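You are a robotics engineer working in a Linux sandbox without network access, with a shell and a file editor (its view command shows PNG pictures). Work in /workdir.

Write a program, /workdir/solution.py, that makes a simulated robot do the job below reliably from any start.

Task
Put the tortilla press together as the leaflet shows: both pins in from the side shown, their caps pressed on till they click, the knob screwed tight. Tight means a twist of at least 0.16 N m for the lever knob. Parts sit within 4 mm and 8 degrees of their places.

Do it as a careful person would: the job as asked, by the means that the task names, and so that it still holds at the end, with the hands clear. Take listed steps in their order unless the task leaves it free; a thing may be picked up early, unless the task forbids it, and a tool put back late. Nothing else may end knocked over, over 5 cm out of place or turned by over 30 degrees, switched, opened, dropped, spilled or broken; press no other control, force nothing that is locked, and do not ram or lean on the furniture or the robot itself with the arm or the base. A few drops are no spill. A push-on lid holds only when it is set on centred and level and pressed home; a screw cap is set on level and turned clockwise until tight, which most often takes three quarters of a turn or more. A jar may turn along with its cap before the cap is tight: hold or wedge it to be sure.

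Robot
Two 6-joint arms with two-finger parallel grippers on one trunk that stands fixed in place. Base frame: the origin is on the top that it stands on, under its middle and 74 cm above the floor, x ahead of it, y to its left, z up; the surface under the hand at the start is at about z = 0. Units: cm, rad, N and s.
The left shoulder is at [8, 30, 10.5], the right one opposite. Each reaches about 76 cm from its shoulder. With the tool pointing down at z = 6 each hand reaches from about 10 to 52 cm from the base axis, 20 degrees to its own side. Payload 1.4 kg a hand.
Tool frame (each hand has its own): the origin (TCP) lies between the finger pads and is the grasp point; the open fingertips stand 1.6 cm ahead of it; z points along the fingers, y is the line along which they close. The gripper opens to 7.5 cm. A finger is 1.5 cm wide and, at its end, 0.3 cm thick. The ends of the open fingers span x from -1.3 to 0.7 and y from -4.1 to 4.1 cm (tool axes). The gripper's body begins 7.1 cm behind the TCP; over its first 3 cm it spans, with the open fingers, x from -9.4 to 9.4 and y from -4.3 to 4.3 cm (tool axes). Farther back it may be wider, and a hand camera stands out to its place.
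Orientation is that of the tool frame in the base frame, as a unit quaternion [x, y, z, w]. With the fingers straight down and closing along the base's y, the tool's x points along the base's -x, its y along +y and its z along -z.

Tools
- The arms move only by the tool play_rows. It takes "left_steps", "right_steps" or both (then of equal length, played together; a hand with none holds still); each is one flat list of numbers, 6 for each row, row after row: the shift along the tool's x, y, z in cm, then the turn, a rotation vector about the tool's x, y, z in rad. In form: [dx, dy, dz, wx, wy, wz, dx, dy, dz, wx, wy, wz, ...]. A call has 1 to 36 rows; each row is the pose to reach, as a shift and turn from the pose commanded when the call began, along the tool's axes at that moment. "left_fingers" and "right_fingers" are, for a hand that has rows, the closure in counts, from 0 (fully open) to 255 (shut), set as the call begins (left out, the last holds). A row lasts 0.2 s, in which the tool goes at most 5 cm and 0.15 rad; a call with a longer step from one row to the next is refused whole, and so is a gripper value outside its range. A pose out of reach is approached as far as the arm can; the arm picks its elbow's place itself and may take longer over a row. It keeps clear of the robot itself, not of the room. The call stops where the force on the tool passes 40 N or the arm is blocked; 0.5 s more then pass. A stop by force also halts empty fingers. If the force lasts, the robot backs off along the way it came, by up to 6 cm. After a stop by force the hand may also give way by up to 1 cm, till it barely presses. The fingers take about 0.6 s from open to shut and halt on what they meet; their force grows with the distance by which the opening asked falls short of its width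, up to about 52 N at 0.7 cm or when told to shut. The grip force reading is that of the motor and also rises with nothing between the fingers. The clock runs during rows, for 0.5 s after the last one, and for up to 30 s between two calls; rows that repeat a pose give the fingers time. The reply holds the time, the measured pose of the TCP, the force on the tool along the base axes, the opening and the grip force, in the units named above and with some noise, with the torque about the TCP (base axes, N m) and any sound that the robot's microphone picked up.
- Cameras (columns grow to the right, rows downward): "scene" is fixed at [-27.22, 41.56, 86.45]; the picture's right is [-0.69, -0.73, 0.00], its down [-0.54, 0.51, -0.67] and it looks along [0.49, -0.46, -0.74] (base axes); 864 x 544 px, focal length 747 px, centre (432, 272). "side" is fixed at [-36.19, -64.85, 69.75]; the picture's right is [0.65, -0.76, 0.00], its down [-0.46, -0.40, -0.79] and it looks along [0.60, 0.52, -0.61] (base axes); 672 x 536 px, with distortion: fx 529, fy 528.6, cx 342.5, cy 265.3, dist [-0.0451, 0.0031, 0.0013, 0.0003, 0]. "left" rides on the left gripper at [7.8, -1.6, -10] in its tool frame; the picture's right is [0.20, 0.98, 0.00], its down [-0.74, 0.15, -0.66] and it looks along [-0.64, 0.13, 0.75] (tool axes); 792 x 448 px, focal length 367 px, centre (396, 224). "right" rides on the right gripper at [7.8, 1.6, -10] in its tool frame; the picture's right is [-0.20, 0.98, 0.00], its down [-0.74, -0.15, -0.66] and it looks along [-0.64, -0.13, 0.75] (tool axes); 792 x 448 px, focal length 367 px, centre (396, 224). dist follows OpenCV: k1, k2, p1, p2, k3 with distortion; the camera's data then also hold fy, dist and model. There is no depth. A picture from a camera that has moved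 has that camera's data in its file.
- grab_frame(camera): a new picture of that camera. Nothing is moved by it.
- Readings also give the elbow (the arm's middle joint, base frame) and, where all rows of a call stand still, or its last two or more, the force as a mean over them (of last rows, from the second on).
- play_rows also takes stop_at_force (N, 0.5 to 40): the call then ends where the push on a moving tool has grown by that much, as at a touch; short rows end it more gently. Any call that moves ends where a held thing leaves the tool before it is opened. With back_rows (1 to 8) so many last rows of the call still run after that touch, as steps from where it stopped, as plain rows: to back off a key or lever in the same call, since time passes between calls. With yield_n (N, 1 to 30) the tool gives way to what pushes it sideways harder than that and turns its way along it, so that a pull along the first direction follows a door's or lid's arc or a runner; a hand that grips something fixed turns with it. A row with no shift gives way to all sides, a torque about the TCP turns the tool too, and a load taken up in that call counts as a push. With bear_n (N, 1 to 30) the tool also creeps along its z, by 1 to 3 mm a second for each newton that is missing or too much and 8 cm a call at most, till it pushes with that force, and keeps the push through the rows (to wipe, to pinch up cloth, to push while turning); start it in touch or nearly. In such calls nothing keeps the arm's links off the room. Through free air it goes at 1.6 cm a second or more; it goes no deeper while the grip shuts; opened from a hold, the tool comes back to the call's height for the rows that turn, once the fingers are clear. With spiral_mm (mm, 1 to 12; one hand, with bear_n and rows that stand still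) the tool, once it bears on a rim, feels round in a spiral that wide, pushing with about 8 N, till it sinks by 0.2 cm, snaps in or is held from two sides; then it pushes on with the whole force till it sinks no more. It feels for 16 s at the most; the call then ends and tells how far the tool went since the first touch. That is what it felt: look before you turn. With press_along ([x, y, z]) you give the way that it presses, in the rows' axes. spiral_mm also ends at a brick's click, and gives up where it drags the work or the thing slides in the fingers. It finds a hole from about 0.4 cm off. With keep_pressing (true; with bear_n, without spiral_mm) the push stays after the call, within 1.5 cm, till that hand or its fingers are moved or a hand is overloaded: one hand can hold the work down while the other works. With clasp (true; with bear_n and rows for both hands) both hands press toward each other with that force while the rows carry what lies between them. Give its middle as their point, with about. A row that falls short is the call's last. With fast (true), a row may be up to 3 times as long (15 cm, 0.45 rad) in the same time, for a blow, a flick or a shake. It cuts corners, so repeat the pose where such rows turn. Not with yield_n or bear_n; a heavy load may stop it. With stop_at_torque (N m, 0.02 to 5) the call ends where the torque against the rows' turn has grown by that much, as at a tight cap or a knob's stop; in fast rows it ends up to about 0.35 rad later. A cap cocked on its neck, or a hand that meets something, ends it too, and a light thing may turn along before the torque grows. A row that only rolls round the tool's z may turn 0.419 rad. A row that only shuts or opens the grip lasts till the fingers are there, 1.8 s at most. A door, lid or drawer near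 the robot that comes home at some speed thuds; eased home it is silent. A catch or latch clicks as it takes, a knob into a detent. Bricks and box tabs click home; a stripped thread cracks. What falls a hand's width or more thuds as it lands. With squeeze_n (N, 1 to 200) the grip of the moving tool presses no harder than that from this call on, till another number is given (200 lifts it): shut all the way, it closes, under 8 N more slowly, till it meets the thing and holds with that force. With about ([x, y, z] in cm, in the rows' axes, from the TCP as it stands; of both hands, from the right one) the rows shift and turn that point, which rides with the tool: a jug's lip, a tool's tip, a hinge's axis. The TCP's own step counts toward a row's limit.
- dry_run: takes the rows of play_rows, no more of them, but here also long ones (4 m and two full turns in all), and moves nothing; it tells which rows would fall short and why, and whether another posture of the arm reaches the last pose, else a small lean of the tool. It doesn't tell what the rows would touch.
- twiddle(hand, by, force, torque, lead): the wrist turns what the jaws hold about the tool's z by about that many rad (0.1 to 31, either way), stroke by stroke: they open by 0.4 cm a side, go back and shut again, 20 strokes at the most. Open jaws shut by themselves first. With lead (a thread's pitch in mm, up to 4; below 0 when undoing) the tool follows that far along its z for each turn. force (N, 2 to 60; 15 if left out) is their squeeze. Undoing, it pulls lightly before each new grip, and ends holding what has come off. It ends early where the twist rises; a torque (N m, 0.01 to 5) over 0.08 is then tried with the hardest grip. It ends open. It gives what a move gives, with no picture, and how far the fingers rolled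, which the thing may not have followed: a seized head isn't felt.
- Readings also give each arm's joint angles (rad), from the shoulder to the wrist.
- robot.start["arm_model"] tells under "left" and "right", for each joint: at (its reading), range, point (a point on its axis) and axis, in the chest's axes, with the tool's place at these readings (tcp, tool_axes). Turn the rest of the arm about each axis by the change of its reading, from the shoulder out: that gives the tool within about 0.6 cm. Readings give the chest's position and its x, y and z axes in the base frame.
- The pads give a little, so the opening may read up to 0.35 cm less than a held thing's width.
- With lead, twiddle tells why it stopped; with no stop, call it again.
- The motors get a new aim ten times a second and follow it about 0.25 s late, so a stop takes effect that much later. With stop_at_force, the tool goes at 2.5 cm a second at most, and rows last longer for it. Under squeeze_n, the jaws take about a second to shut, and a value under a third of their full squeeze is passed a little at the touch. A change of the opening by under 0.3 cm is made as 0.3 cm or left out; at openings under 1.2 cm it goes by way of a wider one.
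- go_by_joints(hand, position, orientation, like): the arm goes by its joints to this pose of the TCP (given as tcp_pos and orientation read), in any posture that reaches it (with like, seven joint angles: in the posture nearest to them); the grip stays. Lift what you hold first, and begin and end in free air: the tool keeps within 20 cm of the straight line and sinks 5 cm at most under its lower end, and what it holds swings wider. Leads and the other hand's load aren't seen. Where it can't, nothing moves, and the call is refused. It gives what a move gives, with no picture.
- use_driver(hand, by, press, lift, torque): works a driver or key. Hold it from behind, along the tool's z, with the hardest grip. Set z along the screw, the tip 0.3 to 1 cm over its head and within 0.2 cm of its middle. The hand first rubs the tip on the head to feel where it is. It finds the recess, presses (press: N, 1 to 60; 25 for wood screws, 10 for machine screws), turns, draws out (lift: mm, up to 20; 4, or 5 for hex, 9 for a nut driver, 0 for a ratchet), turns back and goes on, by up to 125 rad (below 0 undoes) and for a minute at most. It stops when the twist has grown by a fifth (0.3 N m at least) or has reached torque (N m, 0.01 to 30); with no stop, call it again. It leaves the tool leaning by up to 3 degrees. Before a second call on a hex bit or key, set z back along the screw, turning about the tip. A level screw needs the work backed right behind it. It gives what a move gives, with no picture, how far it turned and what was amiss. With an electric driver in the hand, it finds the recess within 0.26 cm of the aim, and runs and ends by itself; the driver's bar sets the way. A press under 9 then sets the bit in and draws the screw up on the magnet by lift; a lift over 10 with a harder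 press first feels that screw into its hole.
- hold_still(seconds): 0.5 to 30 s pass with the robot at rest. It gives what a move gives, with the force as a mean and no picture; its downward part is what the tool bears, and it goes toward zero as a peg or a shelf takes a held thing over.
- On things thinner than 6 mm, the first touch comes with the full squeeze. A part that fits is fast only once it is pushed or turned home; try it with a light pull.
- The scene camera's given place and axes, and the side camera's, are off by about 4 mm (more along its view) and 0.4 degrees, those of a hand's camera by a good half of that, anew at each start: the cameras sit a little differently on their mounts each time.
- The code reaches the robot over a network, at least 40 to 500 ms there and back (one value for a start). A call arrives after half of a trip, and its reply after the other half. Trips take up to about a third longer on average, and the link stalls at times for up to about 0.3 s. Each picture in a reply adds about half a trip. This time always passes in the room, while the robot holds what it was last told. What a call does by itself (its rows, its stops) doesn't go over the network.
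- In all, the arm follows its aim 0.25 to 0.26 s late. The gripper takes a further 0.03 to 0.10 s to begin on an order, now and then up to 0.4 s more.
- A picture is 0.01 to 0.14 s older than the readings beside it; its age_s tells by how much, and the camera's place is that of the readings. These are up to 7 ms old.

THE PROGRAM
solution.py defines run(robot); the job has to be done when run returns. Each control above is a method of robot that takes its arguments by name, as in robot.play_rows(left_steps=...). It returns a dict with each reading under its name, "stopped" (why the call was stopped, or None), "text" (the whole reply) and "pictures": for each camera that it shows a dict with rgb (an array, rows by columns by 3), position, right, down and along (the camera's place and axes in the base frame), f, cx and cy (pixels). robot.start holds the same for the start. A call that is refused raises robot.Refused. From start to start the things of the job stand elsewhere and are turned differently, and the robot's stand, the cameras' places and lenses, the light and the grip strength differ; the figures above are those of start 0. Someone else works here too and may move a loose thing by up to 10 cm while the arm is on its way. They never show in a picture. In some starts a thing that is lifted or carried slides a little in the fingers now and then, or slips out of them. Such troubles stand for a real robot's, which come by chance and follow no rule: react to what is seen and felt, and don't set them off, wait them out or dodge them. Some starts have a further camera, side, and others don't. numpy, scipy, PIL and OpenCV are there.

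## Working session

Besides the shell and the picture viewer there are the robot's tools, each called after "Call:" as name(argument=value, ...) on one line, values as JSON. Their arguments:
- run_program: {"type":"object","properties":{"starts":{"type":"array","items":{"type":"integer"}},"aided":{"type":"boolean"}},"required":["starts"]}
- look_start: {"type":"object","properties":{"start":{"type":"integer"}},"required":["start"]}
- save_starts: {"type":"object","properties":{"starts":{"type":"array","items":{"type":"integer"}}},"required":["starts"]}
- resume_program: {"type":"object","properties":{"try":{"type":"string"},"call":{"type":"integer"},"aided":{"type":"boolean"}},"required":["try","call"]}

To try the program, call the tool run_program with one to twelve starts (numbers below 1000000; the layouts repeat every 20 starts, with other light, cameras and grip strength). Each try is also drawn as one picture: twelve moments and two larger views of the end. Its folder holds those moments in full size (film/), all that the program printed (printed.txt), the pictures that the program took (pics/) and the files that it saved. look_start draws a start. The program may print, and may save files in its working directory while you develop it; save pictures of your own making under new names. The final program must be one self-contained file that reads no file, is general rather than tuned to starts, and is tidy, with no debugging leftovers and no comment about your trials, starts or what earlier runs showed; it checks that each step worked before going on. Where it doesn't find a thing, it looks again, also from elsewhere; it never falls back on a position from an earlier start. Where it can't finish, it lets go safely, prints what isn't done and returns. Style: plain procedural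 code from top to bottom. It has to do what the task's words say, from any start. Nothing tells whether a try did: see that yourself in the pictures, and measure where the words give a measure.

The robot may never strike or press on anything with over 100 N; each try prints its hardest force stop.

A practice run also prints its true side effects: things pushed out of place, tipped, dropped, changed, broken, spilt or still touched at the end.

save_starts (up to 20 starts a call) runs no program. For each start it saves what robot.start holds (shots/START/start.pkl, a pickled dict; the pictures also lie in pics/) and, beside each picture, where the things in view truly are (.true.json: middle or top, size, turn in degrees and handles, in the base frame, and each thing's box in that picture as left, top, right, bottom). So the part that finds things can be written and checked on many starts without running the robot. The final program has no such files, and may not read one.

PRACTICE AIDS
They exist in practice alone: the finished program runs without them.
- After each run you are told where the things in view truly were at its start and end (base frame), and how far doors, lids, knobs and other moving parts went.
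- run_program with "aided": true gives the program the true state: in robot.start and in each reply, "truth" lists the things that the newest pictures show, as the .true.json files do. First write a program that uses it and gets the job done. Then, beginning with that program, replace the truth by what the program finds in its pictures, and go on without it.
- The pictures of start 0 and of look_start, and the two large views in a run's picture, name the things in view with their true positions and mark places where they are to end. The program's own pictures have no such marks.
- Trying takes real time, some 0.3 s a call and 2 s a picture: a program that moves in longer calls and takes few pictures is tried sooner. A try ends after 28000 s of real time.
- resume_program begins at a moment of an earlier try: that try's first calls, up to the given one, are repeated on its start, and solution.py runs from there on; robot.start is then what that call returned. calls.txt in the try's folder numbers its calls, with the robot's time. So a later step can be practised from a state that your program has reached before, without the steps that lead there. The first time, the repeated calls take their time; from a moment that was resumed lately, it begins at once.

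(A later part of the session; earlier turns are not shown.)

```bash
cd /workdir; wc -l src/*; ls runs | tail -20; cat src/e_handling.py
```

```text
   268 src/a_geometry.py
   216 src/b_state.py
   410 src/c_vision.py
   366 src/d_motion.py
   434 src/e_handling.py
   543 src/f_steps.py
    71 src/z_run.py
  2308 total
024_start4
024_start6
024_start8
024_start9
025_start1
025_start10
025_start14
025_start16
025_start19
025_start2
025_start5
025_start7
026_start303
026_start304
026_start305
026_start306
026_start308
026_start309
026_start310
026_start312
# ---------------------------------------------------------------- searching

USER = dict(base='right', plate='left', lever='right', pin='right', cap='left', knob='right')
VIEW_DISTANCE = dict(base=26, plate=23, lever=24, pin=17, cap=17, knob=18)
HEAP = (0, 1.3, 2.8, 4.4, 6, 7.5)  # heights at which a fallen thing is looked for
TUMBLES = dict(lever=[shift(STUD / 2 + x) @ turn(z=a) @ turn(x=roll) @ shift(-STUD / 2)
                      for a in (0, 180) for roll in range(0, 360, 30) for x in np.arange(-3, 3.1, 0.6)],
               pin=[turn(y=a) for a in (20, -20)])


def overview():
    return [snap(camera) for camera in ('scene', 'side') if camera in S['cameras']]


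def usual_area(what):
    """The middle and half size of the area where a kind of part is laid out."""
    if what == 'base':
        return np.mean([T[:2, 3] for T in S['trays'].values()], 0) - (3, 0), (18, 11)
    return S['trays'][USER[what]][:2, 3], TRAY_HALF


def new_fits(pic, name, centre, half, z=0.):
    """Fits of a thing that lies z over the table, but for those that only show another, known thing."""
    what, eye = kind(name), pic['pose'][:3, 3]
    twins = [apply(place(other), MIDDLE[what]) - eye for other in S['things'] if other != name and kind(other) == what]
    fits = [(score, shift(z=z) @ T) for score, T in search(dict(pic, pose=shift(z=-z) @ pic['pose']), what, centre, half)]
    apart = 1.3 if what == 'cap' else 3
    return [(score, T) for score, T in fits
            if all(norm(np.cross(twin, unit(apply(T, MIDDLE[what]) - eye))) > apart for twin in twins)]


def guesses(name, last):
    """Poses to look for a thing at: where it was, what the fixed cameras show, then all over the table."""
    what = kind(name)
    centre, half = usual_area(what)
    weights = 1, 1, 1, 5, 5, 5 * (what in ('base', 'plate'))
    if last is not None:
        yield last
    for area in ((centre, half), ((28, usual_area('base')[0][1]), (26, 48))):
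        tried = []
        fits = [fit for pic in overview() for fit in new_fits(pic, name, *area)]
        for score, T in sorted(fits, key=lambda fit: -fit[0]):
            if score > 0.33 and len(tried) < 3 and all(norm(diff(T, other) * weights) > 7 for other in tried):
                tried.append(T)
                yield T
    spots = list(itertools.product((14, 28, 42), usual_area('base')[0][1] + np.arange(-2.5, 2.6) * 15))
    for x, y in sorted(spots, key=lambda spot: norm(spot - (centre if last is None else last[:2, 3])))[:12]:
        yield lying(what, x, y, 0)


def recognise(pic, name, guess):
    """Take the best fit of a lying thing round a guess, if there is a good one."""
    what, results, before = kind(name), [], (dict(S['things']), S['x'].copy(), S['P'].copy())
    doubts = (1.2, 1.2, 0.06), (0.3, 2 if what in ('pin', 'cap') else 0.3, 7)
    for k, T in enumerate([guess] + [T for _, T in new_fits(pic, name, apply(guess, MIDDLE[what]), (10, 10))[:3]]):
        believe(name, 'table', T, *doubts)
        results.append((match(pic, name, new=True)[0], k, T))
    score, _, T = max(results)
    believe(name, 'table', T, *doubts)
    found = score > GOOD_FIT[what] + 0.07
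    if found:
        correct(*match(pic, name)[1])
    else:
        S['things'], S['x'], S['P'] = before
    trace('observe', pic, name, score * found, 'new')
    return found


def fit_in_all(pics, name, T):
    """Pull a pose onto the edges in several pictures, which may disagree a little. Gives the mean score and the pose."""
    shape, poses = MODELS[kind(name)], {}
    for widths in ((8, 5), (4, 3), (2.2, 1.5)):
        cov, scores = spread(np.eye(3), 1.5, 15), []
        for k, pic in enumerate(pics):
            R, to_camera = np.kron(np.eye(2), pic['pose'][:3, :3]), inv(pic['pose'])
            fitted, score, H = refine(pic, shape, to_camera @ poses.get(k, T), to_camera @ T, R.T @ inv(cov) @ R,
                                      in_the_way(pic, name), widths)
            T = poses[k] = pic['pose'] @ fitted
            cov = R @ inv(H) @ R.T + spread(np.eye(3), 0.2, 0.6)
            scores.append(score)
    return np.mean(scores), T


def rough_score(pics, name, T):
    """How well a pose matches several pictures if its outline may slide by a few pixels in each."""
    total = 0
    for pic in pics:
        seen_as = inv(pic['pose']) @ T
        edges = edges_in_view(pic, MODELS[kind(name)], seen_as)[::2]
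        if len(edges):
            total += slide_template(edge_maps(pic), *draw_edges(pic, edges, seen_as)[1:], 4).max()
    return total


def stud_evidence(pics, T):
    """How much the pictures speak for the lever's stud standing out where a pose has it; below 0 they speak against it."""
    total = 0
    for pic in pics:
        prior, others = inv(pic['pose']) @ T, in_the_way(pic, 'lever')
        fitted = refine(pic, MODELS['lever'], prior, prior, inv(spread(np.eye(3), 0.25, 1)), others, (4, 2.2, 1.5))[0]
        others.append((MODELS['lever'], inv(fitted)))
        score = refine(pic, LEVER_STUD, fitted, fitted, 1e9 * np.eye(6), others, (2,))[1]
        if score:
            total += (score - 0.23) * len(edges_in_view(pic, LEVER_STUD, fitted, others))
    return total


def could_be_at(pics, name, T, overlap=0.45):
    """Whether a thing at a pose would stick neither in the table nor in another thing, and the lever would look grey."""
    points = apply(T, MODELS[kind(name)]['edges'][:, :3])
    bar = np.linspace((-2, 0, 0), (STUD + 2, 0, 0), 20)
    warmth = np.concatenate([colours_at(pic, inv(pic['pose']) @ T, bar)[:, 1] for pic in pics])
    if name == 'lever' and (np.abs(warmth - 0.1) < 0.38).sum() <= 0.4 * len(warmth):
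        return False
    return min(points[:, 2].min(), things_distance(points, [name]).min()) > -overlap


def fit_fallen(pics, name, centre):
    """The best score and pose of a thing near a point: first fitted as if it lay flat at some height, then tumbled."""
    fits = [fit_in_all(pics[k:] + pics[:k], name, T) for k, pic in enumerate(pics) for z in HEAP
            for _, T in new_fits(pic, name, centre, (5, 5), z)[:2]]
    lines = []
    for _, T in sorted(fits, key=lambda fit: -fit[0]):
        apart = all(norm(apply(inv(other) @ T, [(0, 0, 0), (STUD, 0, 0)])[:, 1:]) > 0.8 for other in lines)
        if len(lines) < 3 and apart and could_be_at(pics, name, T, 1.5):
            lines.append(T)
    tumbled = [T @ tumble for T in lines for tumble in TUMBLES.get(kind(name), ())]
    fits += [fit_in_all(pics, name, T) for T in sorted(tumbled, key=lambda T: -rough_score(pics, name, T))[:15]]
    score, T = max((fit for fit in fits if could_be_at(pics, name, fit[1])), key=lambda fit: fit[0], default=(0, None))
    if score and name == 'lever':
        T = max(T, T @ turn(x=180), key=lambda way_up: stud_evidence(pics, way_up))
    return score, T


def outskirts(name, T):
    """Points a little beyond the far ends of a thing at a pose."""
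    middle = apply(T, MIDDLE[kind(name)])
    out = landmarks(name, T) - middle
    return middle + 1.15 * out[norm(out, axis=1) > 0.7 * norm(out, axis=1).max()]


def recognise_fallen(pic, name, guess):
    """Fit a thing that may lie askew, or on top of something, in pictures from three sides."""
    hand, what = pic['camera'], kind(name)
    fits = [fit for z in HEAP for fit in new_fits(pic, name, apply(guess, MIDDLE[what]), (10, 10), z)
            if could_be_at([pic], name, fit[1], 9)]
    score, guess = max(fits, key=lambda fit: fit[0], default=(0, None))
    if score < 0.3:
        return False
    sides = (0.7, 0.5 * SIDE[hand], 1), (-0.5, SIDE[hand], 0.8)
    further = [view(hand, {name: outskirts(name, guess)}, side, VIEW_DISTANCE[what], 7.5) for side in sides]
    pics = [pic, *filter(None, further)]
    trace('keep', name, pics, guess)
    score, T = fit_fallen(pics, name, apply(guess, MIDDLE[what]))
    trace('note', 'fell', score, *([T[:3, 3], T[2, :3], heading(T)] if score else []))
    found = score > GOOD_FIT[what] + (0.11 if what == 'lever' else 0.03)
    if found:
        believe(name, 'table', T, 0.2, 1.5)
        observe(pics[-1], name)
    return found


def tell_ends(hand, name):
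    """Look at an end of a lying cap, and learn from the dark bore or its absence which way round it lies."""
    for end in (-1, 1):
        pic = view(hand, {name: landmarks(name)}, place(name)[:3, :3] @ (end, 0, 0.9), VIEW_DISTANCE['cap'], 7.5)
        if pic and observe(pic, name):
            T = inv(pic['pose']) @ place(name)
            facing, ring = unit(inv(T)[:3, 3])[0], spokes(np.array([1., 0, 0]), 16)
            face = (np.sign(facing) * CAP_HALF, 0, 0)
            middle, rim = [colours_at(pic, T, np.vstack([r * ring for r in radii]) + face)[:, 0]
                           for radii in ((0.08, 0.2), (0.5, 0.6))]
            if abs(facing) > 0.4 and len(middle) + len(rim) > 56:
                trace('note', 'ends', facing, np.median(rim) - np.percentile(middle, 25))
                if (np.median(rim) - np.percentile(middle, 25) > 0.2) != (facing > 0):
                    believe(name, 'table', level(place(name)) @ turn(z=180), (0.3, 0.3, 0.06), (0.3, 2, 4))
                return True
    return False


def find(hand, name):
    """Look for a lying thing until a hand's camera shows it."""
    what = kind(name)
    last = level(place(name)) if name in S['things'] else S['lost'].get(name)
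    for guess in guesses(name, last):
        marks = np.vstack([landmarks(name, guess), apply(guess, MIDDLE[what]) + 4 * spokes(np.array([0, 0, 1.]), 8)])
        pic = view(hand, {name: marks}, (-0.3, 0.35 * SIDE[hand] * (what == 'base'), 1), VIEW_DISTANCE[what], 7.5)
        found = pic and (recognise_fallen if name in S['lost'] else recognise)(pic, name, guess)
        if found and (what != 'cap' or tell_ends(hand, name)):
            return
    raise RuntimeError(f'the {what} was not found')


def look_at_base(hand, side):
    pic = 'base' in S['things'] and view(hand, {'base': landmarks('base')}, side, VIEW_DISTANCE['base'], 7.5)
    return bool(pic) and observe(pic, 'base')


def survey():
    """Find the trays and the large parts, and learn the arms' errors by looking at them from several sides."""
    if not find_trays(overview()):
        play({hand: rows(hand, [S[hand]['q'] + (0, -0.5, 0, -0.2, 0, 0)]) for hand in HANDS})
        if not find_trays(overview()):
            raise RuntimeError('the trays were not found')
    find('right', 'base')
    for hand, side in (('right', (0.6, -0.5, 1)), ('right', (-0.6, -1, 1)),
                       ('left', (-0.3, 0.35, 1)), ('left', (0.6, 0.6, 1))):
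        park(OTHER[hand])
        if not look_at_base(hand, side):
            find(hand, 'base')
    for name in ('plate', 'lever', 'knob'):
        find(USER[name], name)
    pic = snap('scene')
    for name in ('base', 'plate', 'lever'):
        score, update = match(pic, name)
        trace('observe', pic, name, score, False)
        if score:
            correct(*update)
    find_trays(S['album'])


# ---------------------------------------------------------------- picking up and putting down

def gripping(point, yaw=0., roll=0., lean=0., pad=0.):
    """The tool's pose with a spot on its pads at a point: pointing down, then leant forward, rolled and yawed."""
    return shift(*point) @ turn(z=yaw) @ turn(x=roll) @ DOWN @ turn(y=-lean) @ shift(z=-pad)


ROLLS = (0, -12, 12, -24, 24)
GRIPS = dict(
    base=[gripping((x, 0, z - 0.2), yaw, 0, lean, 0.3)
          for lean in (10, 30, -10) for x, z in (LOW, TALL) for yaw in (0, 180)],
    plate=[gripping((-0.7, 0, 2.45), yaw, 0, lean, 0.7) for yaw in (0, 180) for lean in (0, 15)],
    lever=[gripping((-11.3, 0, 0), yaw, 0, lean, 0.95) for yaw in (0, 180) for lean in (0, 15)],
    pin=[gripping((-0.1, 0, 0), yaw, 0, lean, 0.95) for yaw in (0, -7, -14, 180) for lean in (15, 7, 0, -7)],
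    cap=[gripping((-0.15, 0, 0), yaw, 0, lean, 1) for lean in (25, 15, 5, -5) for yaw in (0, 10)]
    + [gripping((-0.15, 0, 0), 180, 0, lean, 1) for lean in (15, 0)],
    knob=[gripping((0, 0, 2.45), yaw, 0, lean, 0.4)
          for lean in (10, 0, -10) for yaw in sorted(range(-150, 181, 30), key=abs)])
SPARE_GRIPS = dict(  # good for moving a thing, though not for fitting it
    plate=[gripping((-0.7, 0, 2.45), yaw, 0, lean, 0.7) for lean in (30, -15) for yaw in (0, 180)],
    lever=[gripping((x, y, 0), yaw, 0, lean, pad) for pad in (0.95, 1.5) for y in (0, 0.7, -0.7)
           for x in (-11.3, -13.5, -9, -16, -6.5) for lean in (5, 30, -15) for yaw in (0, 180)])


def wide(what):
    """The opening with which a part is approached."""
    return min(7.5, WIDTH[what] + 2.6)


def resting(name):
    """A lying thing's pose as it is gripped: a long thing's without a roll, the knob's with no heading."""
    T = place(name)
    if name == 'knob':
        return frame(T[:3, 3])
    return T if name in ('base', 'plate') else level(T) @ turn(y=-np.degrees(np.arcsin(T[2, 0])))


def toppled(name):
    """The angle by which the lever has rolled over; 0 if it is upright."""
    roll = np.degrees(np.arctan2(*place(name)[2, 1:3]))
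    return roll if name == 'lever' and abs(roll) > 6 else 0


def usable_grips(hand, name, goals, margin):
    """The grips with which a thing can be taken through all poses of one of the goals."""
    what = kind(name)
    grips = GRIPS[what][:4] if what == 'cap' else GRIPS[what]  # only a leaning hand leaves the other one room to press
    return [G for G in grips
            if any(all(can_be_at(hand, T @ G, WIDTH[what], THINGS, margin) for T in goal) for goal in goals)]


def first_grip(hand, name, grips, T, margin=0.1, room=None):
    """The first of the grips in which a thing can be lifted from a pose, leaving out those that were blocked before."""
    room = room or (1 if name == 'lever' else 0.7)
    untried = (G for G in grips if all(norm(diff(T @ G, other) * [1, 1, 1, 3, 3, 3]) > 1.2 for other in S['blocked']))
    return next((G for G in untried if can_be_at(hand, T @ G, wide(kind(name)), [name], margin, room)
                 and solve_arm(hand, shift(z=5) @ T @ G)[1] > 0.02), None)


def tight_grips(hand, name):
    """Grips for a thing that lies against something: moved sideways, so that one finger comes down close along it."""
    what = kind(name)
    for G in GRIPS[what]:
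        probes = apply(resting(name) @ G, [(0, s * (WIDTH[what] / 2 + 0.7), 1) for s in (1, -1)])
        room = np.minimum(rim_distance(probes), things_distance(probes, [name]))
        G = G @ shift(y=np.sign(room[0] - room[1]) * (1.4 if what in ('pin', 'cap') else 0.95))
        if can_be_at(hand, resting(name) @ G, wide(what), [name], 0.03, -0.3):
            yield G


def ways_to_take(name):
    """Hands, each with grips in which it can lift a thing from where it lies, the better ways first."""
    user, usual, spare = USER[kind(name)], GRIPS[kind(name)], SPARE_GRIPS.get(name, [])
    for hand, grips, room in ((user, usual, None), (user, spare, None), (OTHER[user], usual, None),
                              (OTHER[user], spare, None), (user, spare, 0.6)):
        yield hand, [G for G in grips if first_grip(hand, name, [G], resting(name), room=room) is not None]
    yield user, list(tight_grips(user, name))


def free_spots(name):
    """Poses in which a thing could lie clear of the rims and other things, the nearest first; the lever goes to its tray."""
    what, centres = kind(name), [apply(place(name), MIDDLE[kind(name)])[:2]]
    if what == 'lever':
        centres.insert(0, usual_area(what)[0] + (0, TRAY_HALF[1] / 2))
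    points, steps = MODELS[what]['edges'][::6, :3], sorted(itertools.product(np.arange(-16, 17, 2), repeat=2), key=norm)
    for centre, step in itertools.product(centres, steps):
        for a in sorted(range(-180, 180, 15), key=lambda a: abs(wrap(a - dict(pin=90, cap=-90).get(what, 0)))):
            T = lying(what, *centre + step, a)
            spread_out = apply(T, points)
            if rim_distance(spread_out).min() > 1.2 and room_distance(spread_out + (0, 0, 3)).min() > 1.5 \
                    and things_distance(spread_out, [name]).min() > (3 if what == 'lever' else 2):
                yield T


def grasp(hand, name, G):
    """Shut the fingers on a thing, looking at it on the way down."""
    what = kind(name)
    tolerance = 0.13 if what in ('pin', 'cap') else 0.3
    travel(hand, shift(z=5) @ resting(name) @ G, wide(what))
    for height in (2.2, 0):
        if not observe(snap(hand), name):
            glide(hand, shift(z=5 - 2 * height) @ tool_pose(hand))
            if name not in S['lost']:
                find(hand, name)
            raise RuntimeError(f'the {what} was not where it had been seen')
        goal = shift(z=height) @ resting(name) @ G
        if not glide(hand, goal, stop_at_force=12) or not height and not settle(hand, goal, tolerance):
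            glide(hand, shift(z=5) @ goal)
            if name == 'lever':
                S['blocked'].append(resting(name) @ G)
            raise RuntimeError(f'the fingers met something at the {what}')
    set_fingers(hand, WIDTH[what] + 0.5)
    set_fingers(hand, 0, squeeze_n=200)
    trace('grasp', hand, name, diff(inv(G), relative(name, hand)))
    if not -0.5 < gap(hand) - WIDTH[what] < (1.1 if toppled(name) else 0.3):
        set_fingers(hand, wide(what))
        glide(hand, shift(z=5) @ tool_pose(hand))
        if name != 'base':
            S['lost'][name] = place(name)
        raise RuntimeError(f'the grip on the {what} failed')
    S['lost'].pop(name, None)
    S['blocked'].clear()
    squared = inv(G) @ turn(z=wrap(2 * heading(G)) / 2) @ turn(x=toppled(name))
    tilt = 2.5 if what != 'pin' else 6 if name in S['taken'] else 1.5  # a pin lies level only on its rest
    believe(name, hand, shift(y=-squared[1, 3]) @ squared, (0.2, 0.03, 0.2), (0.5, tilt, 0.5))
    S['taken'].add(name)


def let_go(hand, on='table', spare=2.):
    """Stop pushing, open the fingers and lift them off the thing, which then counts as lying on another."""
    name = held_by(hand)
    relax(hand)
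    T = relative(name, on)
    if on == 'table':
        T = lying(kind(name), *apply(T, MIDDLE[kind(name)])[:2], heading(T))
    believe(name, on, T, *(((0.7, 0.7, 0.05), (0.3, 0.3, 4)) if on == 'table' else (0.2, 1.5)))
    set_fingers(hand, min(7.5, WIDTH[kind(name)] + spare))
    S[hand]['ahead'], closing = [], tool_pose(hand)[:3, 1]
    glide(hand, shift(*4 * unit((0, 0, 1) - closing[2] * closing)) @ tool_pose(hand))


def holding(name, pose):
    """The tool's pose that puts the thing it holds at a pose."""
    return pose @ inv(relative(name, parent(name)))


def set_down(hand, pose):
    name = held_by(hand)
    travel(hand, holding(name, shift(z=3) @ pose))
    settle(hand, holding(name, shift(z=1) @ pose), 0.3)
    glide(hand, holding(name, shift(z=-0.4) @ pose), 0.5)
    let_go(hand)


def lay_down(hand):
    """Put what a hand holds on a free spot on its own side."""
    name = held_by(hand)
    if name:
        park(hand)
        for T in free_spots(name):
            if all(can_be_at(hand, holding(name, shift(z=z) @ T), gap(hand) + 2, [name]) for z in (0, 4)):
                return set_down(hand, T)
        raise RuntimeError(f'there is no free spot for the {kind(name)}')


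def better_spot(name, useful):
    """A hand and grip that can take a thing where it lies, and a pose to let it go in, where a useful grip can be had."""
    user, tip = USER[kind(name)], np.clip(toppled(name), -45, 45)
    tipping = shift(z=abs(tip) / 30) @ turn(x=-tip)
    for hand, possible in ways_to_take(name):
        for T in free_spots(name) if possible else ():
            if first_grip(user, name, useful, T, 0.25) is not None:
                G = first_grip(hand, name, possible, T @ tipping, room=0.4 if tip else 0.7)
                if G is not None:
                    return hand, G, T @ tipping @ turn(x=toppled(name))
    raise RuntimeError(f'the {kind(name)} cannot be gripped where it lies')


def pick_up(name, goals):
    """Lift a thing in a grip that suits one of the goals; where none can be had, lay it down better first."""
    hand = USER[kind(name)]
    if parent(name) == hand:
        doubt(name, (0.2, 0, 0.2), (0, 3, 0))
        seen = observe(snap(hand), name)
        if seen and any(all(solve_arm(hand, holding(name, T))[1] > 0.03 for T in goal) for goal in goals):
            return
    if parent(name) in HANDS:
        lay_down(parent(name))
    useful = usable_grips(hand, name, goals, 0.1) or usable_grips(hand, name, goals, 0.03)
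    if not useful:
        raise RuntimeError(f'the place for the {kind(name)} is out of reach')
    for _ in range(7):
        park(OTHER[hand])
        if name not in S['things'] or name in S['lost']:
            find(hand, name)
        taker, G, spot, roll = hand, first_grip(hand, name, useful, resting(name)), None, toppled(name)
        if G is None or roll:
            if name == 'lever' and 'pin 2' not in S['things']:  # lest the lever be laid on it
                find(hand, 'pin 2')
            taker, G, spot = better_spot(name, useful)
            trace('note', 'relocate', taker, G[0, 3], roll, apply(spot, MIDDLE[kind(name)]), heading(spot))
            park(OTHER[taker])
        grasp(taker, name, G)
        glide(taker, shift(z=4.5) @ tool_pose(taker), 1)
        if spot is None:
            observe(snap(hand), name)
            return
        set_down(taker, spot)
        if roll:
            S['lost'][name] = place(name)
    raise RuntimeError(f'the {kind(name)} could not be turned to a good grip')
```

```bash
cd /workdir; cat src/f_steps.py; cat src/z_run.py
```

```text
# ---------------------------------------------------------------- the base

WORK_X = 28.
WORK_PLAY = np.array([2.4, 3, 3.5, 8])  # of the base: along x, from the robot's middle, from the trays' middle, in heading


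def base_way(sense):
    """Poses through which the base slides, turning one way or the other, to where both hands can work on it."""
    T, middle = place('base'), usual_area('base')[0][1]
    free = (S['trays']['left'][1, 3] - S['trays']['right'][1, 3]) / 2 - TRAY_HALF[1] - 2
    start, way = np.array([T[0, 3], T[1, 3], sense * (sense * heading(T) % 360)]), []
    for t in np.linspace(0, 1, 25):
        x, y, a = start + (np.array([WORK_X, 0, 0]) - start) * [min(1, 2 * t), t, t]
        spare = np.clip(free - max(8.25, 12 * abs(np.sin(np.radians(a))) + 2.6 * abs(np.cos(np.radians(a)))), 0, 5)
        way.append(shift(x, y + min(1, 4 * t) * (np.clip(y, middle - spare, middle + spare) - y)) @ turn(z=a))
    return way


def can_rise_from(hand, T, height, ignore):
    return all(can_be_at(hand, shift(z=z) @ T, 7.5, ignore) for z in (0, height))


def set_out_base(slack=1.):
    """Slide the base by a hinge to between the hands, until the tall hinge is the far one, as in the leaflet."""
    for _ in range(4):
        x, y, _ = place('base')[:3, 3]
        misses = np.abs([x - WORK_X, y, y - usual_area('base')[0][1], heading(place('base'))])
        if (misses < slack * WORK_PLAY + (0, 5, 3, 0)).all():
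            return
        for hand in HANDS:
            lay_down(hand)
        plans = []
        for sense, hand, (k, G) in itertools.product((1, -1), HANDS, enumerate(GRIPS['base'])):
            way, turning = base_way(sense), sense * heading(place('base')) % 360
            if turning < 220 and can_rise_from(hand, way[0] @ G, 5, ('base', 'plate', 'lever')):
                way = list(itertools.takewhile(lambda T: can_rise_from(hand, T @ G, 4, THINGS), way))
                plans.append(((25 - len(way)) * 10 + turning / 10 + k, sense, hand, k, way))
        if not plans or len(min(plans)[4]) < 4:
            raise RuntimeError('the base is out of reach')
        _, _, hand, k, way = min(plans)
        G = GRIPS['base'][k]
        park(OTHER[hand])
        grasp(hand, 'base', G)
        stations = [solve_arm(hand, T @ G)[0] for T in way[1:]]
        if play({hand: rows(hand, stations + stations[-1:], 1)}):
            lag = diff(tool_pose(hand), way[-1] @ G) * (1, 1, 0, 0, 0, 1)
            beyond, margin = solve_arm(hand, moved(way[-1] @ G, 0.8 * lag))
            if margin > 0 and norm(beyond - stations[-1]) < 0.4:
                play({hand: rows(hand, [beyond, beyond], 1)})
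        let_go(hand, spare=3)
        if not look_at_base(hand, (-0.2, 0.4 * SIDE[hand], 1)):
            find(hand, 'base')
    raise RuntimeError('the base did not come to its place')


# ---------------------------------------------------------------- the plate and the lever

SEAT = dict(plate=shift(-0.01, 0, 2.3), lever=shift(TALL[0], 0, TALL[1]) @ turn(y=-0.5))
CLEAR = dict(plate=6.5, lever=4.5)  # how high over its seat a part is brought in
KNUCKLE = dict(plate=(-10.2, 0, 1.05), lever=(0, 0, 0))
HINGE = {'plate': LOW, 'pin 1': LOW, 'cap 1': LOW, 'lever': TALL, 'pin 2': TALL, 'cap 2': TALL}


def on_axis(name, y=0.):
    """A point on the axis of a part's hinge, in the base's axes."""
    return np.array([HINGE[name][0], y, HINGE[name][1]])


def knuckle_miss(name):
    return apply(relative(name, 'base'), KNUCKLE[name]) - on_axis(name)


def watch(hand, names, near=None, side=None, distance=15):
    """Observe things with a hand's camera; given a spot and a side in the base's axes, go and look from there."""
    if near is None:
        pic = snap(hand)
    else:
        spot = apply(place('base'), near)
        marks = {name: landmarks(name, None, spot, 8 if kind(name) == 'pin' else 4.5) for name in names}
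        pic = view(hand, marks, place('base')[:3, :3] @ side, distance)
    return bool(pic) and all([observe(pic, name) for name in names])


def inspect(hand, names, near, sides, views=2):
    """Watch things from one side after the other, till enough views have shown them all."""
    good, k = 0, ARM_SLOT[OTHER[hand]] + PLAY
    S['P'][k, k] += 2 * ARM_SIGMA[PLAY] ** 2  # these views are to count more than the other hand's own
    for side in sides:
        good += watch(hand, names, near, side)
        if good == views:
            break
    if not good:
        raise RuntimeError(f'the {kind(names[-1])} and the base were not seen together')


def check_base(hand, T):
    """See from above a pose beside the base that the base is still there."""
    travel(hand, chain(hand, raised(hand, solve_arm(hand, T)[0], 10.5))[0])
    if not watch(hand, ['base']) and not look_at_base(OTHER[hand], (0, -0.6 * SIDE[hand], 1)):
        raise RuntimeError('the base had moved')


def lower_knuckle(hand, name):
    """Lower a held part till its knuckle lies between the lugs and against the wall behind them."""
    helper, outward = OTHER[hand], np.sign(HINGE[name][0])

    def aim(x, y, z):
        return holding(name, place('base') @ shift(x * outward, y, z) @ SEAT[name])

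    approach(hand, [aim(-0.4, 0, CLEAR[name]), aim(0, 0, 0)])
    watch(hand, [name])
    inspect(helper, ['base', name], on_axis(name) + (0, 0, 3), [(0.3 * outward, SIDE[helper], 1), (0, 0, 1)], 1)
    settle(hand, aim(-0.4, 0, 3), 0.2)
    inspect(helper, ['base', name], on_axis(name) + (0, 0, 1.5), [(outward, 0, 0.9), (0, 0.5 * SIDE[helper], 1)], 1)
    drift = 0
    for y in (0, 0, 0.12, -0.12, 0.24, -0.24):
        y -= drift
        settle(hand, aim(-0.4, y, 2.6), 0.08)
        creep(hand, *[joints_at(hand, aim(-0.4, y, z)) for z in (2.3, 1.9, 1.3)])
        drift = np.clip(knuckle_miss(name)[1] - y, -0.15, 0.15)
        trace('note', 'knuckle', y, knuckle_miss(name))
        watch(hand, [name])
        watch(helper, ['base', name])
        trace('note', 'knuckle', y, knuckle_miss(name))
        if knuckle_miss(name)[2] < 1.6:
            break
    else:
        raise RuntimeError(f'the {name} did not go between the lugs')
    creep(hand, *[joints_at(hand, aim(x, y, z)) for x, z in ((-0.3, 0.15), (0.6, 0.05), (0.6, -0.3))])
    doubt('base', (0.1, 0.1, 0), (0, 0, 0.5))


def knuckle_seated(name):
    """Whether a part that was let go lies on its seat. If it isn't seen there, it is looked for close by."""
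    helper, outward = OTHER[USER[name]], np.sign(HINGE[name][0])
    for doubts in (((0.25, 0.2, 0.1), (0.4, 0.5, 1.2)), (0.8, 4)):
        believe(name, 'base', SEAT[name], *doubts)
        if any(watch(helper, ['base', name], on_axis(name), (x, 0.7 * SIDE[helper], 1)) for x in (0.2 * outward, -0.5)):
            trace('note', 'seated', knuckle_miss(name))
            return knuckle_miss(name)[0] * outward > -0.2 and knuckle_miss(name)[2] < 0.5
    lose(name, 'is not on the base')


def fit_hinged(name):
    if parent(name) == 'base' and knuckle_seated(name):
        return
    pick_up(name, [[place('base') @ shift(z=z) @ SEAT[name] for z in (0, CLEAR[name])]])
    lower_knuckle(USER[name], name)
    let_go(USER[name], 'base')
    if not knuckle_seated(name):
        raise RuntimeError(f'the {name} is not in line with its hinge')


# ---------------------------------------------------------------- the pins

PIN_HOME = PIN_TIP - HEAD  # how far a pin's tip is past the first lug's face when its head touches that
FEELING = np.array([(0, 0)] + [(r * np.cos(a), r * np.sin(a)) for r, n in ((1, 6), (2, 10))
                               for a in np.arange(n) * 2 * np.pi / n + np.pi / 2])


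def pin_seat(name, depth=PIN_HOME, off=(0, 0)):
    """A pin's pose on the base with its tip so deep in the hinge."""
    return shift(*on_axis(name, depth - LUG_OUT - PIN_TIP) + (off[0], 0, off[1])) @ turn(z=90)


def pin_tip(name):
    """Where a pin's tip is from the mouth of its bore, in the base's axes."""
    return apply(relative(name, 'base'), (PIN_TIP, 0, 0)) - on_axis(name, -LUG_OUT)


def rolled(seats):
    return [[place('base') @ T @ turn(x=roll) for T in seats] for roll in ROLLS]


def best_roll(name, seats):
    """The turn of a held round part about its axis that leaves the arm's joints most room at some seats."""
    room = [min(0.45, *(solve_arm(parent(name), holding(name, T))[1] for T in poses)) for poses in rolled(seats)]
    return turn(x=ROLLS[np.argmax(np.array(room) - np.abs(ROLLS) / 200)])


def ease_grip(name):
    """Let a pin that binds line itself up in its bore, and grip it anew. Gives how far it is off the axis."""
    relax('right')
    set_fingers('right', WIDTH['pin'] + 0.6)
    set_fingers('right', 0)
    head = relative(name, 'base')
    straightened = frame(head[:3, 3], rotm(np.cross(head[:3, 0], (0, 1, 0)) * (1, 0, 0)) @ head[:3, :3])
    believe(name, 'right', inv(tool_pose('right')) @ place('base') @ straightened, (0.1, 0.03, 0.1), (0.5, 1, 0.5))
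    return pin_tip(name)[::2]


def fit_pin(name):
    """Line a pin up with its bore, feel for the mouth, and slide the pin as far in as the fingers allow."""
    seats = [pin_seat(name, -2), pin_seat(name, 5.5)]
    if parent(name) == 'base':
        return
    pick_up(name, rolled(seats))
    roll = best_roll(name, seats)

    def aim(depth, off=(0, 0)):
        return holding(name, place('base') @ pin_seat(name, depth, off) @ roll)

    check_base('right', aim(-2))
    approach('right', [aim(-2), aim(5.5), aim(5.5, (0, 4))])
    watch('right', ['base'])
    settle('right', aim(-1), 0.2)
    inward = -np.sign(HINGE[name][0])
    inspect('left', ['base', name], on_axis(name, -LUG_OUT), [(inward, 0.2, 0.7), (0, 0.5, 1), (-inward, 0.5, 1)])
    for off in 0.14 * FEELING:
        settle('right', aim(-0.4, off), 0.08)
        creep('right', *[joints_at('right', aim(depth, off)) for depth in (0.15, 0.9)])
        trace('note', 'feel', np.array(off), pin_tip(name))
        if pin_tip(name)[1] > 0.5 and watch('left', ['base']) and pin_tip(name)[1] > 0.5:
            break
    else:
        raise RuntimeError('the pin did not find its bore')
    off, wiggles = pin_tip(name)[::2], 0
    while pin_tip(name)[1] < 4.85:
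        depth = pin_tip(name)[1]
        T = aim(min(depth + 1.4, 5.6), off + 0.25 * FEELING[wiggles])
        creep('right', joints_at('right', T))
        seen = watch('left', ['base'])
        trace('note', 'push', wiggles, pin_tip(name), np.degrees(diff(aim(0), tool_pose('right'))[3:]))
        wiggles = wiggles + 1 if pin_tip(name)[1] < depth + 0.4 else 0
        if wiggles > 8 or not seen:
            raise RuntimeError('the pin stuck in its hinge')
        if norm(pin_tip(name)[::2]) > 0.7:
            raise RuntimeError('the pin went past its hinge')
        if wiggles == 1 and depth > 2:
            off = ease_grip(name)
    let_go('right', 'base', 1.4)
    believe(name, 'base', pin_seat(name, pin_tip(name)[1]), (0.3, 0.03, 0.03), 0.3)
    if not any(watch('right', ['base', name], on_axis(name, -LUG_OUT - 2), (x, -0.4, 1)) for x in (0, -0.7, 0.7)):
        lose(name, 'is not in its hinge')


BACKING = [shift(-HEAD - 0.15) @ turn(y=-tilt) @ gripping((0, 0, 0), yaw, pad=1.6)
           for tilt in (50, 40) for yaw in (-90, 90, -70, 70, -110, 110)]


def push_pin_home(name):
    """Push on a pin's head with the tips of the shut right fingers, and stay there."""
    def room(B):
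        poses = [place('base') @ pin_seat(name, depth) @ B for depth in (3, PIN_HOME)]
        to_left = between(body_balls('right', solve_arm('right', poses[1])[0], 0), claimed('left')).min()
        return min(to_left, 4) * all(can_be_at('right', T, 0, THINGS, 0.25) for T in poses)

    def aim(depth):
        return place('base') @ pin_seat(name, depth) @ backing

    backing, depth = max(BACKING, key=room), pin_tip(name)[1]
    if room(backing) < 2:
        raise RuntimeError("the pin's head is out of reach")
    approach('right', [shift(z=1.5) @ aim(depth - 2), aim(PIN_HOME)], 0)
    settle('right', aim(depth - 0.6), 0.2)
    creep('right', pushing('right', aim(PIN_HOME), aim(PIN_HOME)[:3, 3], 1.5 * place('base')[:3, 1]))
    short = diff(tool_pose('right'), aim(PIN_HOME))[:3] @ place('base')[:3, 1]
    trace('note', 'home', diff(aim(PIN_HOME), tool_pose('right')))
    believe(name, 'base', pin_seat(name, PIN_HOME - max(0, short)), (0.2, 0.03, 0.03), 0.3)
    if short > 0.7:
        raise RuntimeError('the pin did not go home')


# ---------------------------------------------------------------- the caps

CAP_HOME = PIN_HOME - 2 * LUG_OUT


def cap_seat(name, depth, off=(0, 0)):
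    """A cap's pose on the base with the pin's tip so deep in it."""
    return shift(*on_axis(name, PIN_HOME - LUG_OUT + CAP_HALF - depth) + (off[0], 0, off[1])) @ turn(z=-90)


def cap_mouth(name):
    """Where a cap's mouth is from its pin's tip: sideways, how deep on it, and upward."""
    return (apply(relative(name, 'base'), (CAP_HALF, 0, 0)) - on_axis(name, PIN_HOME - LUG_OUT)) * (1, -1, 1)


def slide_cap_on(name, aim):
    """Feel for the pin's tip with a cap's bore (one that hangs back or skids has missed). Gives the offset that fits."""
    for off in 0.16 * FEELING + (0, 0.08):
        settle('left', aim(-0.4, off), 0.08)
        for depths in ((0.15, 0.55), (0.95,), (1.5,)):
            creep('left', *[joints_at('left', aim(depth, off)) for depth in depths])
            mouth = cap_mouth(name)
            trace('note', 'cap', off, depths[-1], mouth)
            if mouth[1] < depths[-1] - 0.7 or norm(mouth[::2] - off) > 0.4:
                break
        else:
            return off
        glide('left', aim(-0.7, mouth[::2]), 0.5)
        if not watch('left', ['base', name]):
            break
    raise RuntimeError('the cap did not find its pin')


def press_cap(name, aim, off):
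    """Press a cap and its pin together between the hands, in ever harder pushes, till the cap clicks."""
    def press(depth, forces):
        along, point = place('base')[:3, 1], place(name)[:3, 3]
        return play({hand: [as_read(hand, pushing(hand, T, point, -SIDE[hand] * force * along)) for force in forces]
                     for hand, T in (('left', aim(min(depth, CAP_HOME), off)), ('right', backing))})

    backing = tool_pose('right')
    pressing = press(cap_mouth(name)[1], (2, 3, 4, 5, 6))
    for peak in range(9, 25, 3):
        if pressing and not S['clicked'] and norm(diff(backing, tool_pose('right'))[:3]) < 1:
            rising = np.linspace(6, peak, 6)
            pressing = press(cap_mouth(name)[1], [*rising, peak, *rising[::-1]])
            trace('note', 'press', peak, cap_mouth(name), diff(backing, tool_pose('right'))[:3])
    if pressing:
        press(CAP_HOME if S['clicked'] else 0.8, (4, 2, 0))
    doubt('base', (0.15, 0.3, 0), (0, 0, 1))


def fit_cap(name):
    """Line a cap up with its pin, push the pin home, and put the cap on while the right hand backs the pin."""
    pin, seats = name.replace('cap', 'pin'), [cap_seat(name, -2), cap_seat(name, CAP_HOME)]
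    if parent(name) == 'base':
        return
    pick_up(name, rolled(seats))
    roll = best_roll(name, seats)

    def aim(depth, off=(0, 0)):
        return holding(name, place('base') @ cap_seat(name, depth, off) @ roll)

    check_base('left', aim(-2))
    approach('left', [aim(-2), aim(CAP_HOME)])
    watch('left', [name, 'base'])
    settle('left', aim(-0.6), 0.2)
    watch('left', ['base', name])
    inward = -np.sign(HINGE[name][0])
    inspect('right', ['base', name], on_axis(name, LUG_OUT + 1), [(inward, -0.3, 0.7), (0, -0.5, 1), (-inward, -0.5, 1)])
    push_pin_home(pin)
    S['clicked'] = False
    press_cap(name, aim, slide_cap_on(name, aim))
    withdraw('right')
    if not S['clicked']:
        raise RuntimeError('the cap did not click')
    let_go('left', 'base', 1.4)
    believe(pin, 'base', pin_seat(pin), 0.03, 0.3)
    believe(name, 'base', cap_seat(name, CAP_HOME), 0.03, 0.3)
    inspect('left', ['base'], on_axis(name), [(0, 0.4, 1), (-0.6, 0.4, 1)], 1)


# ---------------------------------------------------------------- the knob

THREAD, PITCH = 0.75, 0.125  # the knob's way along the thread, in all and for a turn
TWIST = 0.3                  # N m beyond what free turning takes; 0.16 are asked for, and the reading is rough


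def knob_seat(height, off=(0, 0)):
    return place('lever') @ shift(STUD + off[0], off[1], BOSS_TOP + height)


def knob_miss():
    return relative('knob', 'lever')[:3, 3] - (STUD, 0, BOSS_TOP)


def knob_grip(height, a):
    """The right tool's pose on the knob, at a heading."""
    return knob_seat(height) @ turn(z=a) @ GRIPS['knob'][0]


def look_at_knob():
    sides = (-0.5, 1, 0.5), (1, 0.5, 0.5), (0.3, 1, 0.6)
    inspect('left', ['base', 'lever', 'knob'], apply(SEAT['lever'], (STUD, 0, 2)), sides)


def steady_press(hold):
    """Hold the press by the far cap with the left hand."""
    approach('left', [shift(z=4) @ place('base') @ hold, place('base') @ hold], wide('cap'))
    watch('left', ['base'])
    settle('left', place('base') @ hold, 0.2)
    set_fingers('left', WIDTH['cap'] + 0.5)
    set_fingers('left', WIDTH['cap'] - 0.35)


def stroke_headings(left=None):
    """The headings, clockwise, through which the right hand can turn the knob in one stroke, clear of the left arm."""
    def possible(a):
        return all(can_be_at('right', knob_grip(z, a), wide('knob'), THINGS, 0.04) for z in (0, 2.5)) \
            and (left is None or between(swing([a]), left).min() > 1.9)

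    arcs = [list(arc) for good, arc in itertools.groupby(np.arange(210, -70, -7.5), possible) if good]
    arc = max(arcs, key=len, default=[])
    if len(arc) < 8:
        raise RuntimeError('there is no room to turn the knob')
    return arc[max(1, (len(arc) - 20) // 2):-1][:20]


def swing(headings):
    return body_balls('right', [solve_arm('right', knob_grip(0, a))[0] for a in headings], wide('knob')).reshape(-1, 4)


def plan_screwing():
    """The left hand's hold on the far cap that leaves the right hand most room, and the headings of a stroke."""
    right, options = swing(stroke_headings()), []
    for lean, roll in itertools.product((25, 15, 35, 45), ROLLS):
        hold = relative('cap 2', 'base') @ turn(x=roll) @ gripping((-0.15, 0, 0), 0, 0, lean, 1)
        poses = [shift(z=z) @ place('base') @ hold for z in (0, 4)]
        if all(can_be_at('left', T, wide('cap'), THINGS) for T in poses):
            left = body_balls('left', [solve_arm('left', T)[0] for T in poses], wide('cap')).reshape(-1, 4)
            options.append((min(3, between(left, right).min()), hold, left))
    if not options:
        raise RuntimeError('the press cannot be held')
    _, hold, left = max(options, key=lambda option: option[0])
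    trace('note', 'steady', _)
    return hold, stroke_headings(left)


def start_knob(headings):
    """Feel the stud's top with the knob's rim, then dab the knob down until it sinks below that."""
    pick_up('knob', [[knob_seat(0) @ turn(z=a)] for a in range(0, 360, 30)])
    facing = headings[0] + 180 - heading(inv(relative('knob', 'right')))

    def aim(height, off=(0, 0)):
        return holding('knob', knob_seat(height, off) @ turn(z=facing))

    def dab(off, height):
        settle('right', aim(height + 0.4, off), 0.08)
        creep('right', *[joints_at('right', aim(height - depth, off)) for depth in (0.05, 0.48)])
        trace('note', 'dab', np.array(off), knob_miss(), S['reply']['right_contact_force'])

    approach('right', [aim(2.5), aim(0)])
    watch('right', ['knob', 'base', 'lever'])
    settle('right', aim(1.9), 0.2)
    look_at_knob()
    dab((0.75, 0), STUD_TOP - BOSS_TOP)
    top = knob_miss()[2]
    if abs(top - STUD_TOP + BOSS_TOP) < 0.35:
        for off in 0.14 * FEELING:
            dab(off, top)
            before = knob_miss()[2]
            if before < top - 0.17:
                return
            watch('left', ['base', 'lever'])
            trace('truth', 'knob')
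            top += knob_miss()[2] - before
    raise RuntimeError('the knob did not find its stud')


def shut_on_knob(squeeze):
    set_fingers('right', 0, squeeze_n=squeeze)
    if gap('right') < 1:
        lose('knob', 'came off its stud')


def take_knob(a):
    """Come down on the knob where it sits on its stud, and grip it lightly."""
    T = knob_grip(max(0, knob_miss()[2]), a)
    approach('right', [knob_grip(3.3, a), T], wide('knob'))
    if not settle('right', T, 0.2):
        raise RuntimeError('the fingers met something at the knob')
    shut_on_knob(15)


def shift_grip(headings, squeeze):
    """Open the fingers, swing them back round the knob to the first heading, and shut them."""
    set_fingers('right', WIDTH['knob'] + 1.8)
    now = headings[0] - 70 + wrap(heading(tool_pose('right')) - heading(knob_grip(0, headings[0] - 70)))
    stations = [solve_arm('right', knob_grip(knob_miss()[2], a))[0] for a in np.linspace(now, headings[0], 11)[1:]]
    play({'right': rows('right', stations + stations[-1:])})
    shut_on_knob(squeeze)


def screw_knob(headings, G):
    """Turn the knob stroke by stroke in a light grip; where it resists, twist it slowly in a hard one till it is tight."""
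    free = [0.1]
    for _ in range(int(1.6 * 360 * THREAD / PITCH / (headings[0] - headings[-1]))):
        bearing = (inv(knob_seat(0)) @ tool_pose('right') @ inv(G))[2, 3] - 0.15
        stroke = [solve_arm('right', knob_seat(bearing) @ turn(z=a + 180 - heading(G)) @ G) for a in headings[1:]]
        stations = [q for q, _ in itertools.takewhile(lambda posture: posture[1] > 0, stroke)] or [true_joints('right')]
        went_on, G = play({'right': rows('right', stations)}, stop_at_torque=0.15), GRIPS['knob'][0]
        height = max(0, knob_miss()[2] - PITCH * (headings[0] - headings[-1]) / 360)
        believe('knob', 'lever', shift(STUD, 0, BOSS_TOP + height), (0.05, 0.05, 0.3), 1)
        trace('note', 'stroke', bearing, height, S['reply']['right_torque'][2])
        if went_on and S['reply']['right_torque'][2] < np.median(free) + 0.1:
            free.append(S['reply']['right_torque'][2])
        else:
            shift_grip(headings, 200)
            for a in headings[0] - np.arange(2, 40, 2):
                play({'right': rows('right', [joints_at('right', knob_grip(height, a))])})
                trace('note', 'twist', a, S['reply']['right_torque'][2])
                if S['reply']['right_torque'][2] > np.median(free) + TWIST:
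                    return
        shift_grip(headings, 15)
    raise RuntimeError('the knob did not get tight')


def expect_lever_straight():
    T = relative('lever', 'base')
    believe('lever', 'base', shift(T[0, 3], 0, T[2, 3]) @ turn(y=-np.degrees(T[2, 0])), (0.05, 0.2, 0.05), (0.3, 0.3, 1))


def centre_lever():
    """Lead the lever by the gripped knob to the middle of its sideways play."""
    expect_lever_straight()
    miss = diff(tool_pose('right') @ inv(GRIPS['knob'][0]), knob_seat(0))[:3] * (1, 1, 0)
    settle('right', moved(tool_pose('right'), np.r_[miss, 0, 0, miss @ place('base')[:3, 1] / STUD]), 0.15)


def fit_knob():
    hold, headings = plan_screwing()
    if parent('knob') == 'lever':
        look_at_knob()
        take_knob(headings[0])
    else:
        start_knob(headings)
    steady_press(hold)
    G = inv(relative('knob', 'right'))
    believe('knob', 'lever', shift(STUD, 0, BOSS_TOP + np.clip(knob_miss()[2], 0, THREAD)), 0.05, 1)
    expect_lever_straight()
    screw_knob(headings, G)
    relax('right')
    centre_lever()
    set_fingers('left', wide('cap'))
    withdraw('left')
    leave_knob()
    if knob_miss()[2] > 0.35:
        raise RuntimeError('the knob is not down on the lever')


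def leave_knob():
    relax('right')
    set_fingers('right', wide('knob'))
    S['right']['ahead'] = []
    glide('right', shift(z=3) @ tool_pose('right'))
    look_at_knob()
    trace('note', 'knob', knob_miss(), relative('knob', 'base')[:3, 3])


def straighten_lever():
    """See that the lever lies along the middle of the press."""
    for _ in range(3):
        if abs(relative('knob', 'base')[1, 3]) < 0.22:
            return
        take_knob(stroke_headings()[0])
        centre_lever()
        leave_knob()
    raise RuntimeError('the lever lies askew')


# ---------------------------------------------------------------- the job

STEPS = [('find the base', survey),
         ('set the base out', set_out_base),
         ('fit the plate', fit_hinged, 'plate'),
         ('fit the first pin', fit_pin, 'pin 1'),
         ('fit the first cap', fit_cap, 'cap 1'),
         ('fit the lever', fit_hinged, 'lever'),
         ('fit the second pin', fit_pin, 'pin 2'),
         ('fit the second cap', fit_cap, 'cap 2'),
         ('fit the knob', fit_knob),
         ('straighten the lever', straighten_lever)]


def draw_back():
    """Stop pushing, let go of the press and draw back from it."""
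    relax(*HANDS)
    for hand in HANDS:
        if held_by(hand) == 'base':
            let_go(hand)
        if S[hand]['ahead'] and not held_by(hand) and gap(hand) > 0.5:
            set_fingers(hand, min(7.5, gap(hand) + 2))
        withdraw(hand)


def regroup(slack):
    """After trouble: draw back, see where the base is, and set it right if it is too far off."""
    draw_back()
    if 'plate' in (*S['things'], *S['lost']):
        hand = 'right' if held_by('left') else 'left'
        if not held_by(OTHER[hand]):
            park(OTHER[hand])
        seen = look_at_base(hand, (0, 0.6 * SIDE[hand], 1))
        if 'lever' in S['lost']:  # it may lie on the base and hide it
            return
        if not seen:
            find(hand, 'base')
        set_out_base(slack)


def attempt(words, step, *arguments):
    try:
        step(*arguments)
    except (RuntimeError, S['robot'].Refused) as trouble:
        print(f'Trouble ({words}): {trouble}')
        trace('note', 'TROUBLE', trouble)
        return False
    return True


def work_through(steps):
    """Do the steps in their order, each in up to nine attempts, and end with the hands empty and clear."""
    for k, step in enumerate(steps):
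        trace('stage', step[0])
        for slack in (1.25, 1.25, 1.25, 0.6, 0.6, 1.25, 1.25, 0.6, 9):
            if attempt(*step):
                break
            attempt('draw back', regroup, slack)
        else:
            print('Not done:', ', '.join(words for words, *_ in steps[k:]))
            break
    else:
        print('The press is put together.')
    for hand in HANDS:
        attempt('let go', lay_down, hand)
        attempt('take the hands clear', park, hand)


def run(robot):
    begin(robot)
    work_through(STEPS)
```

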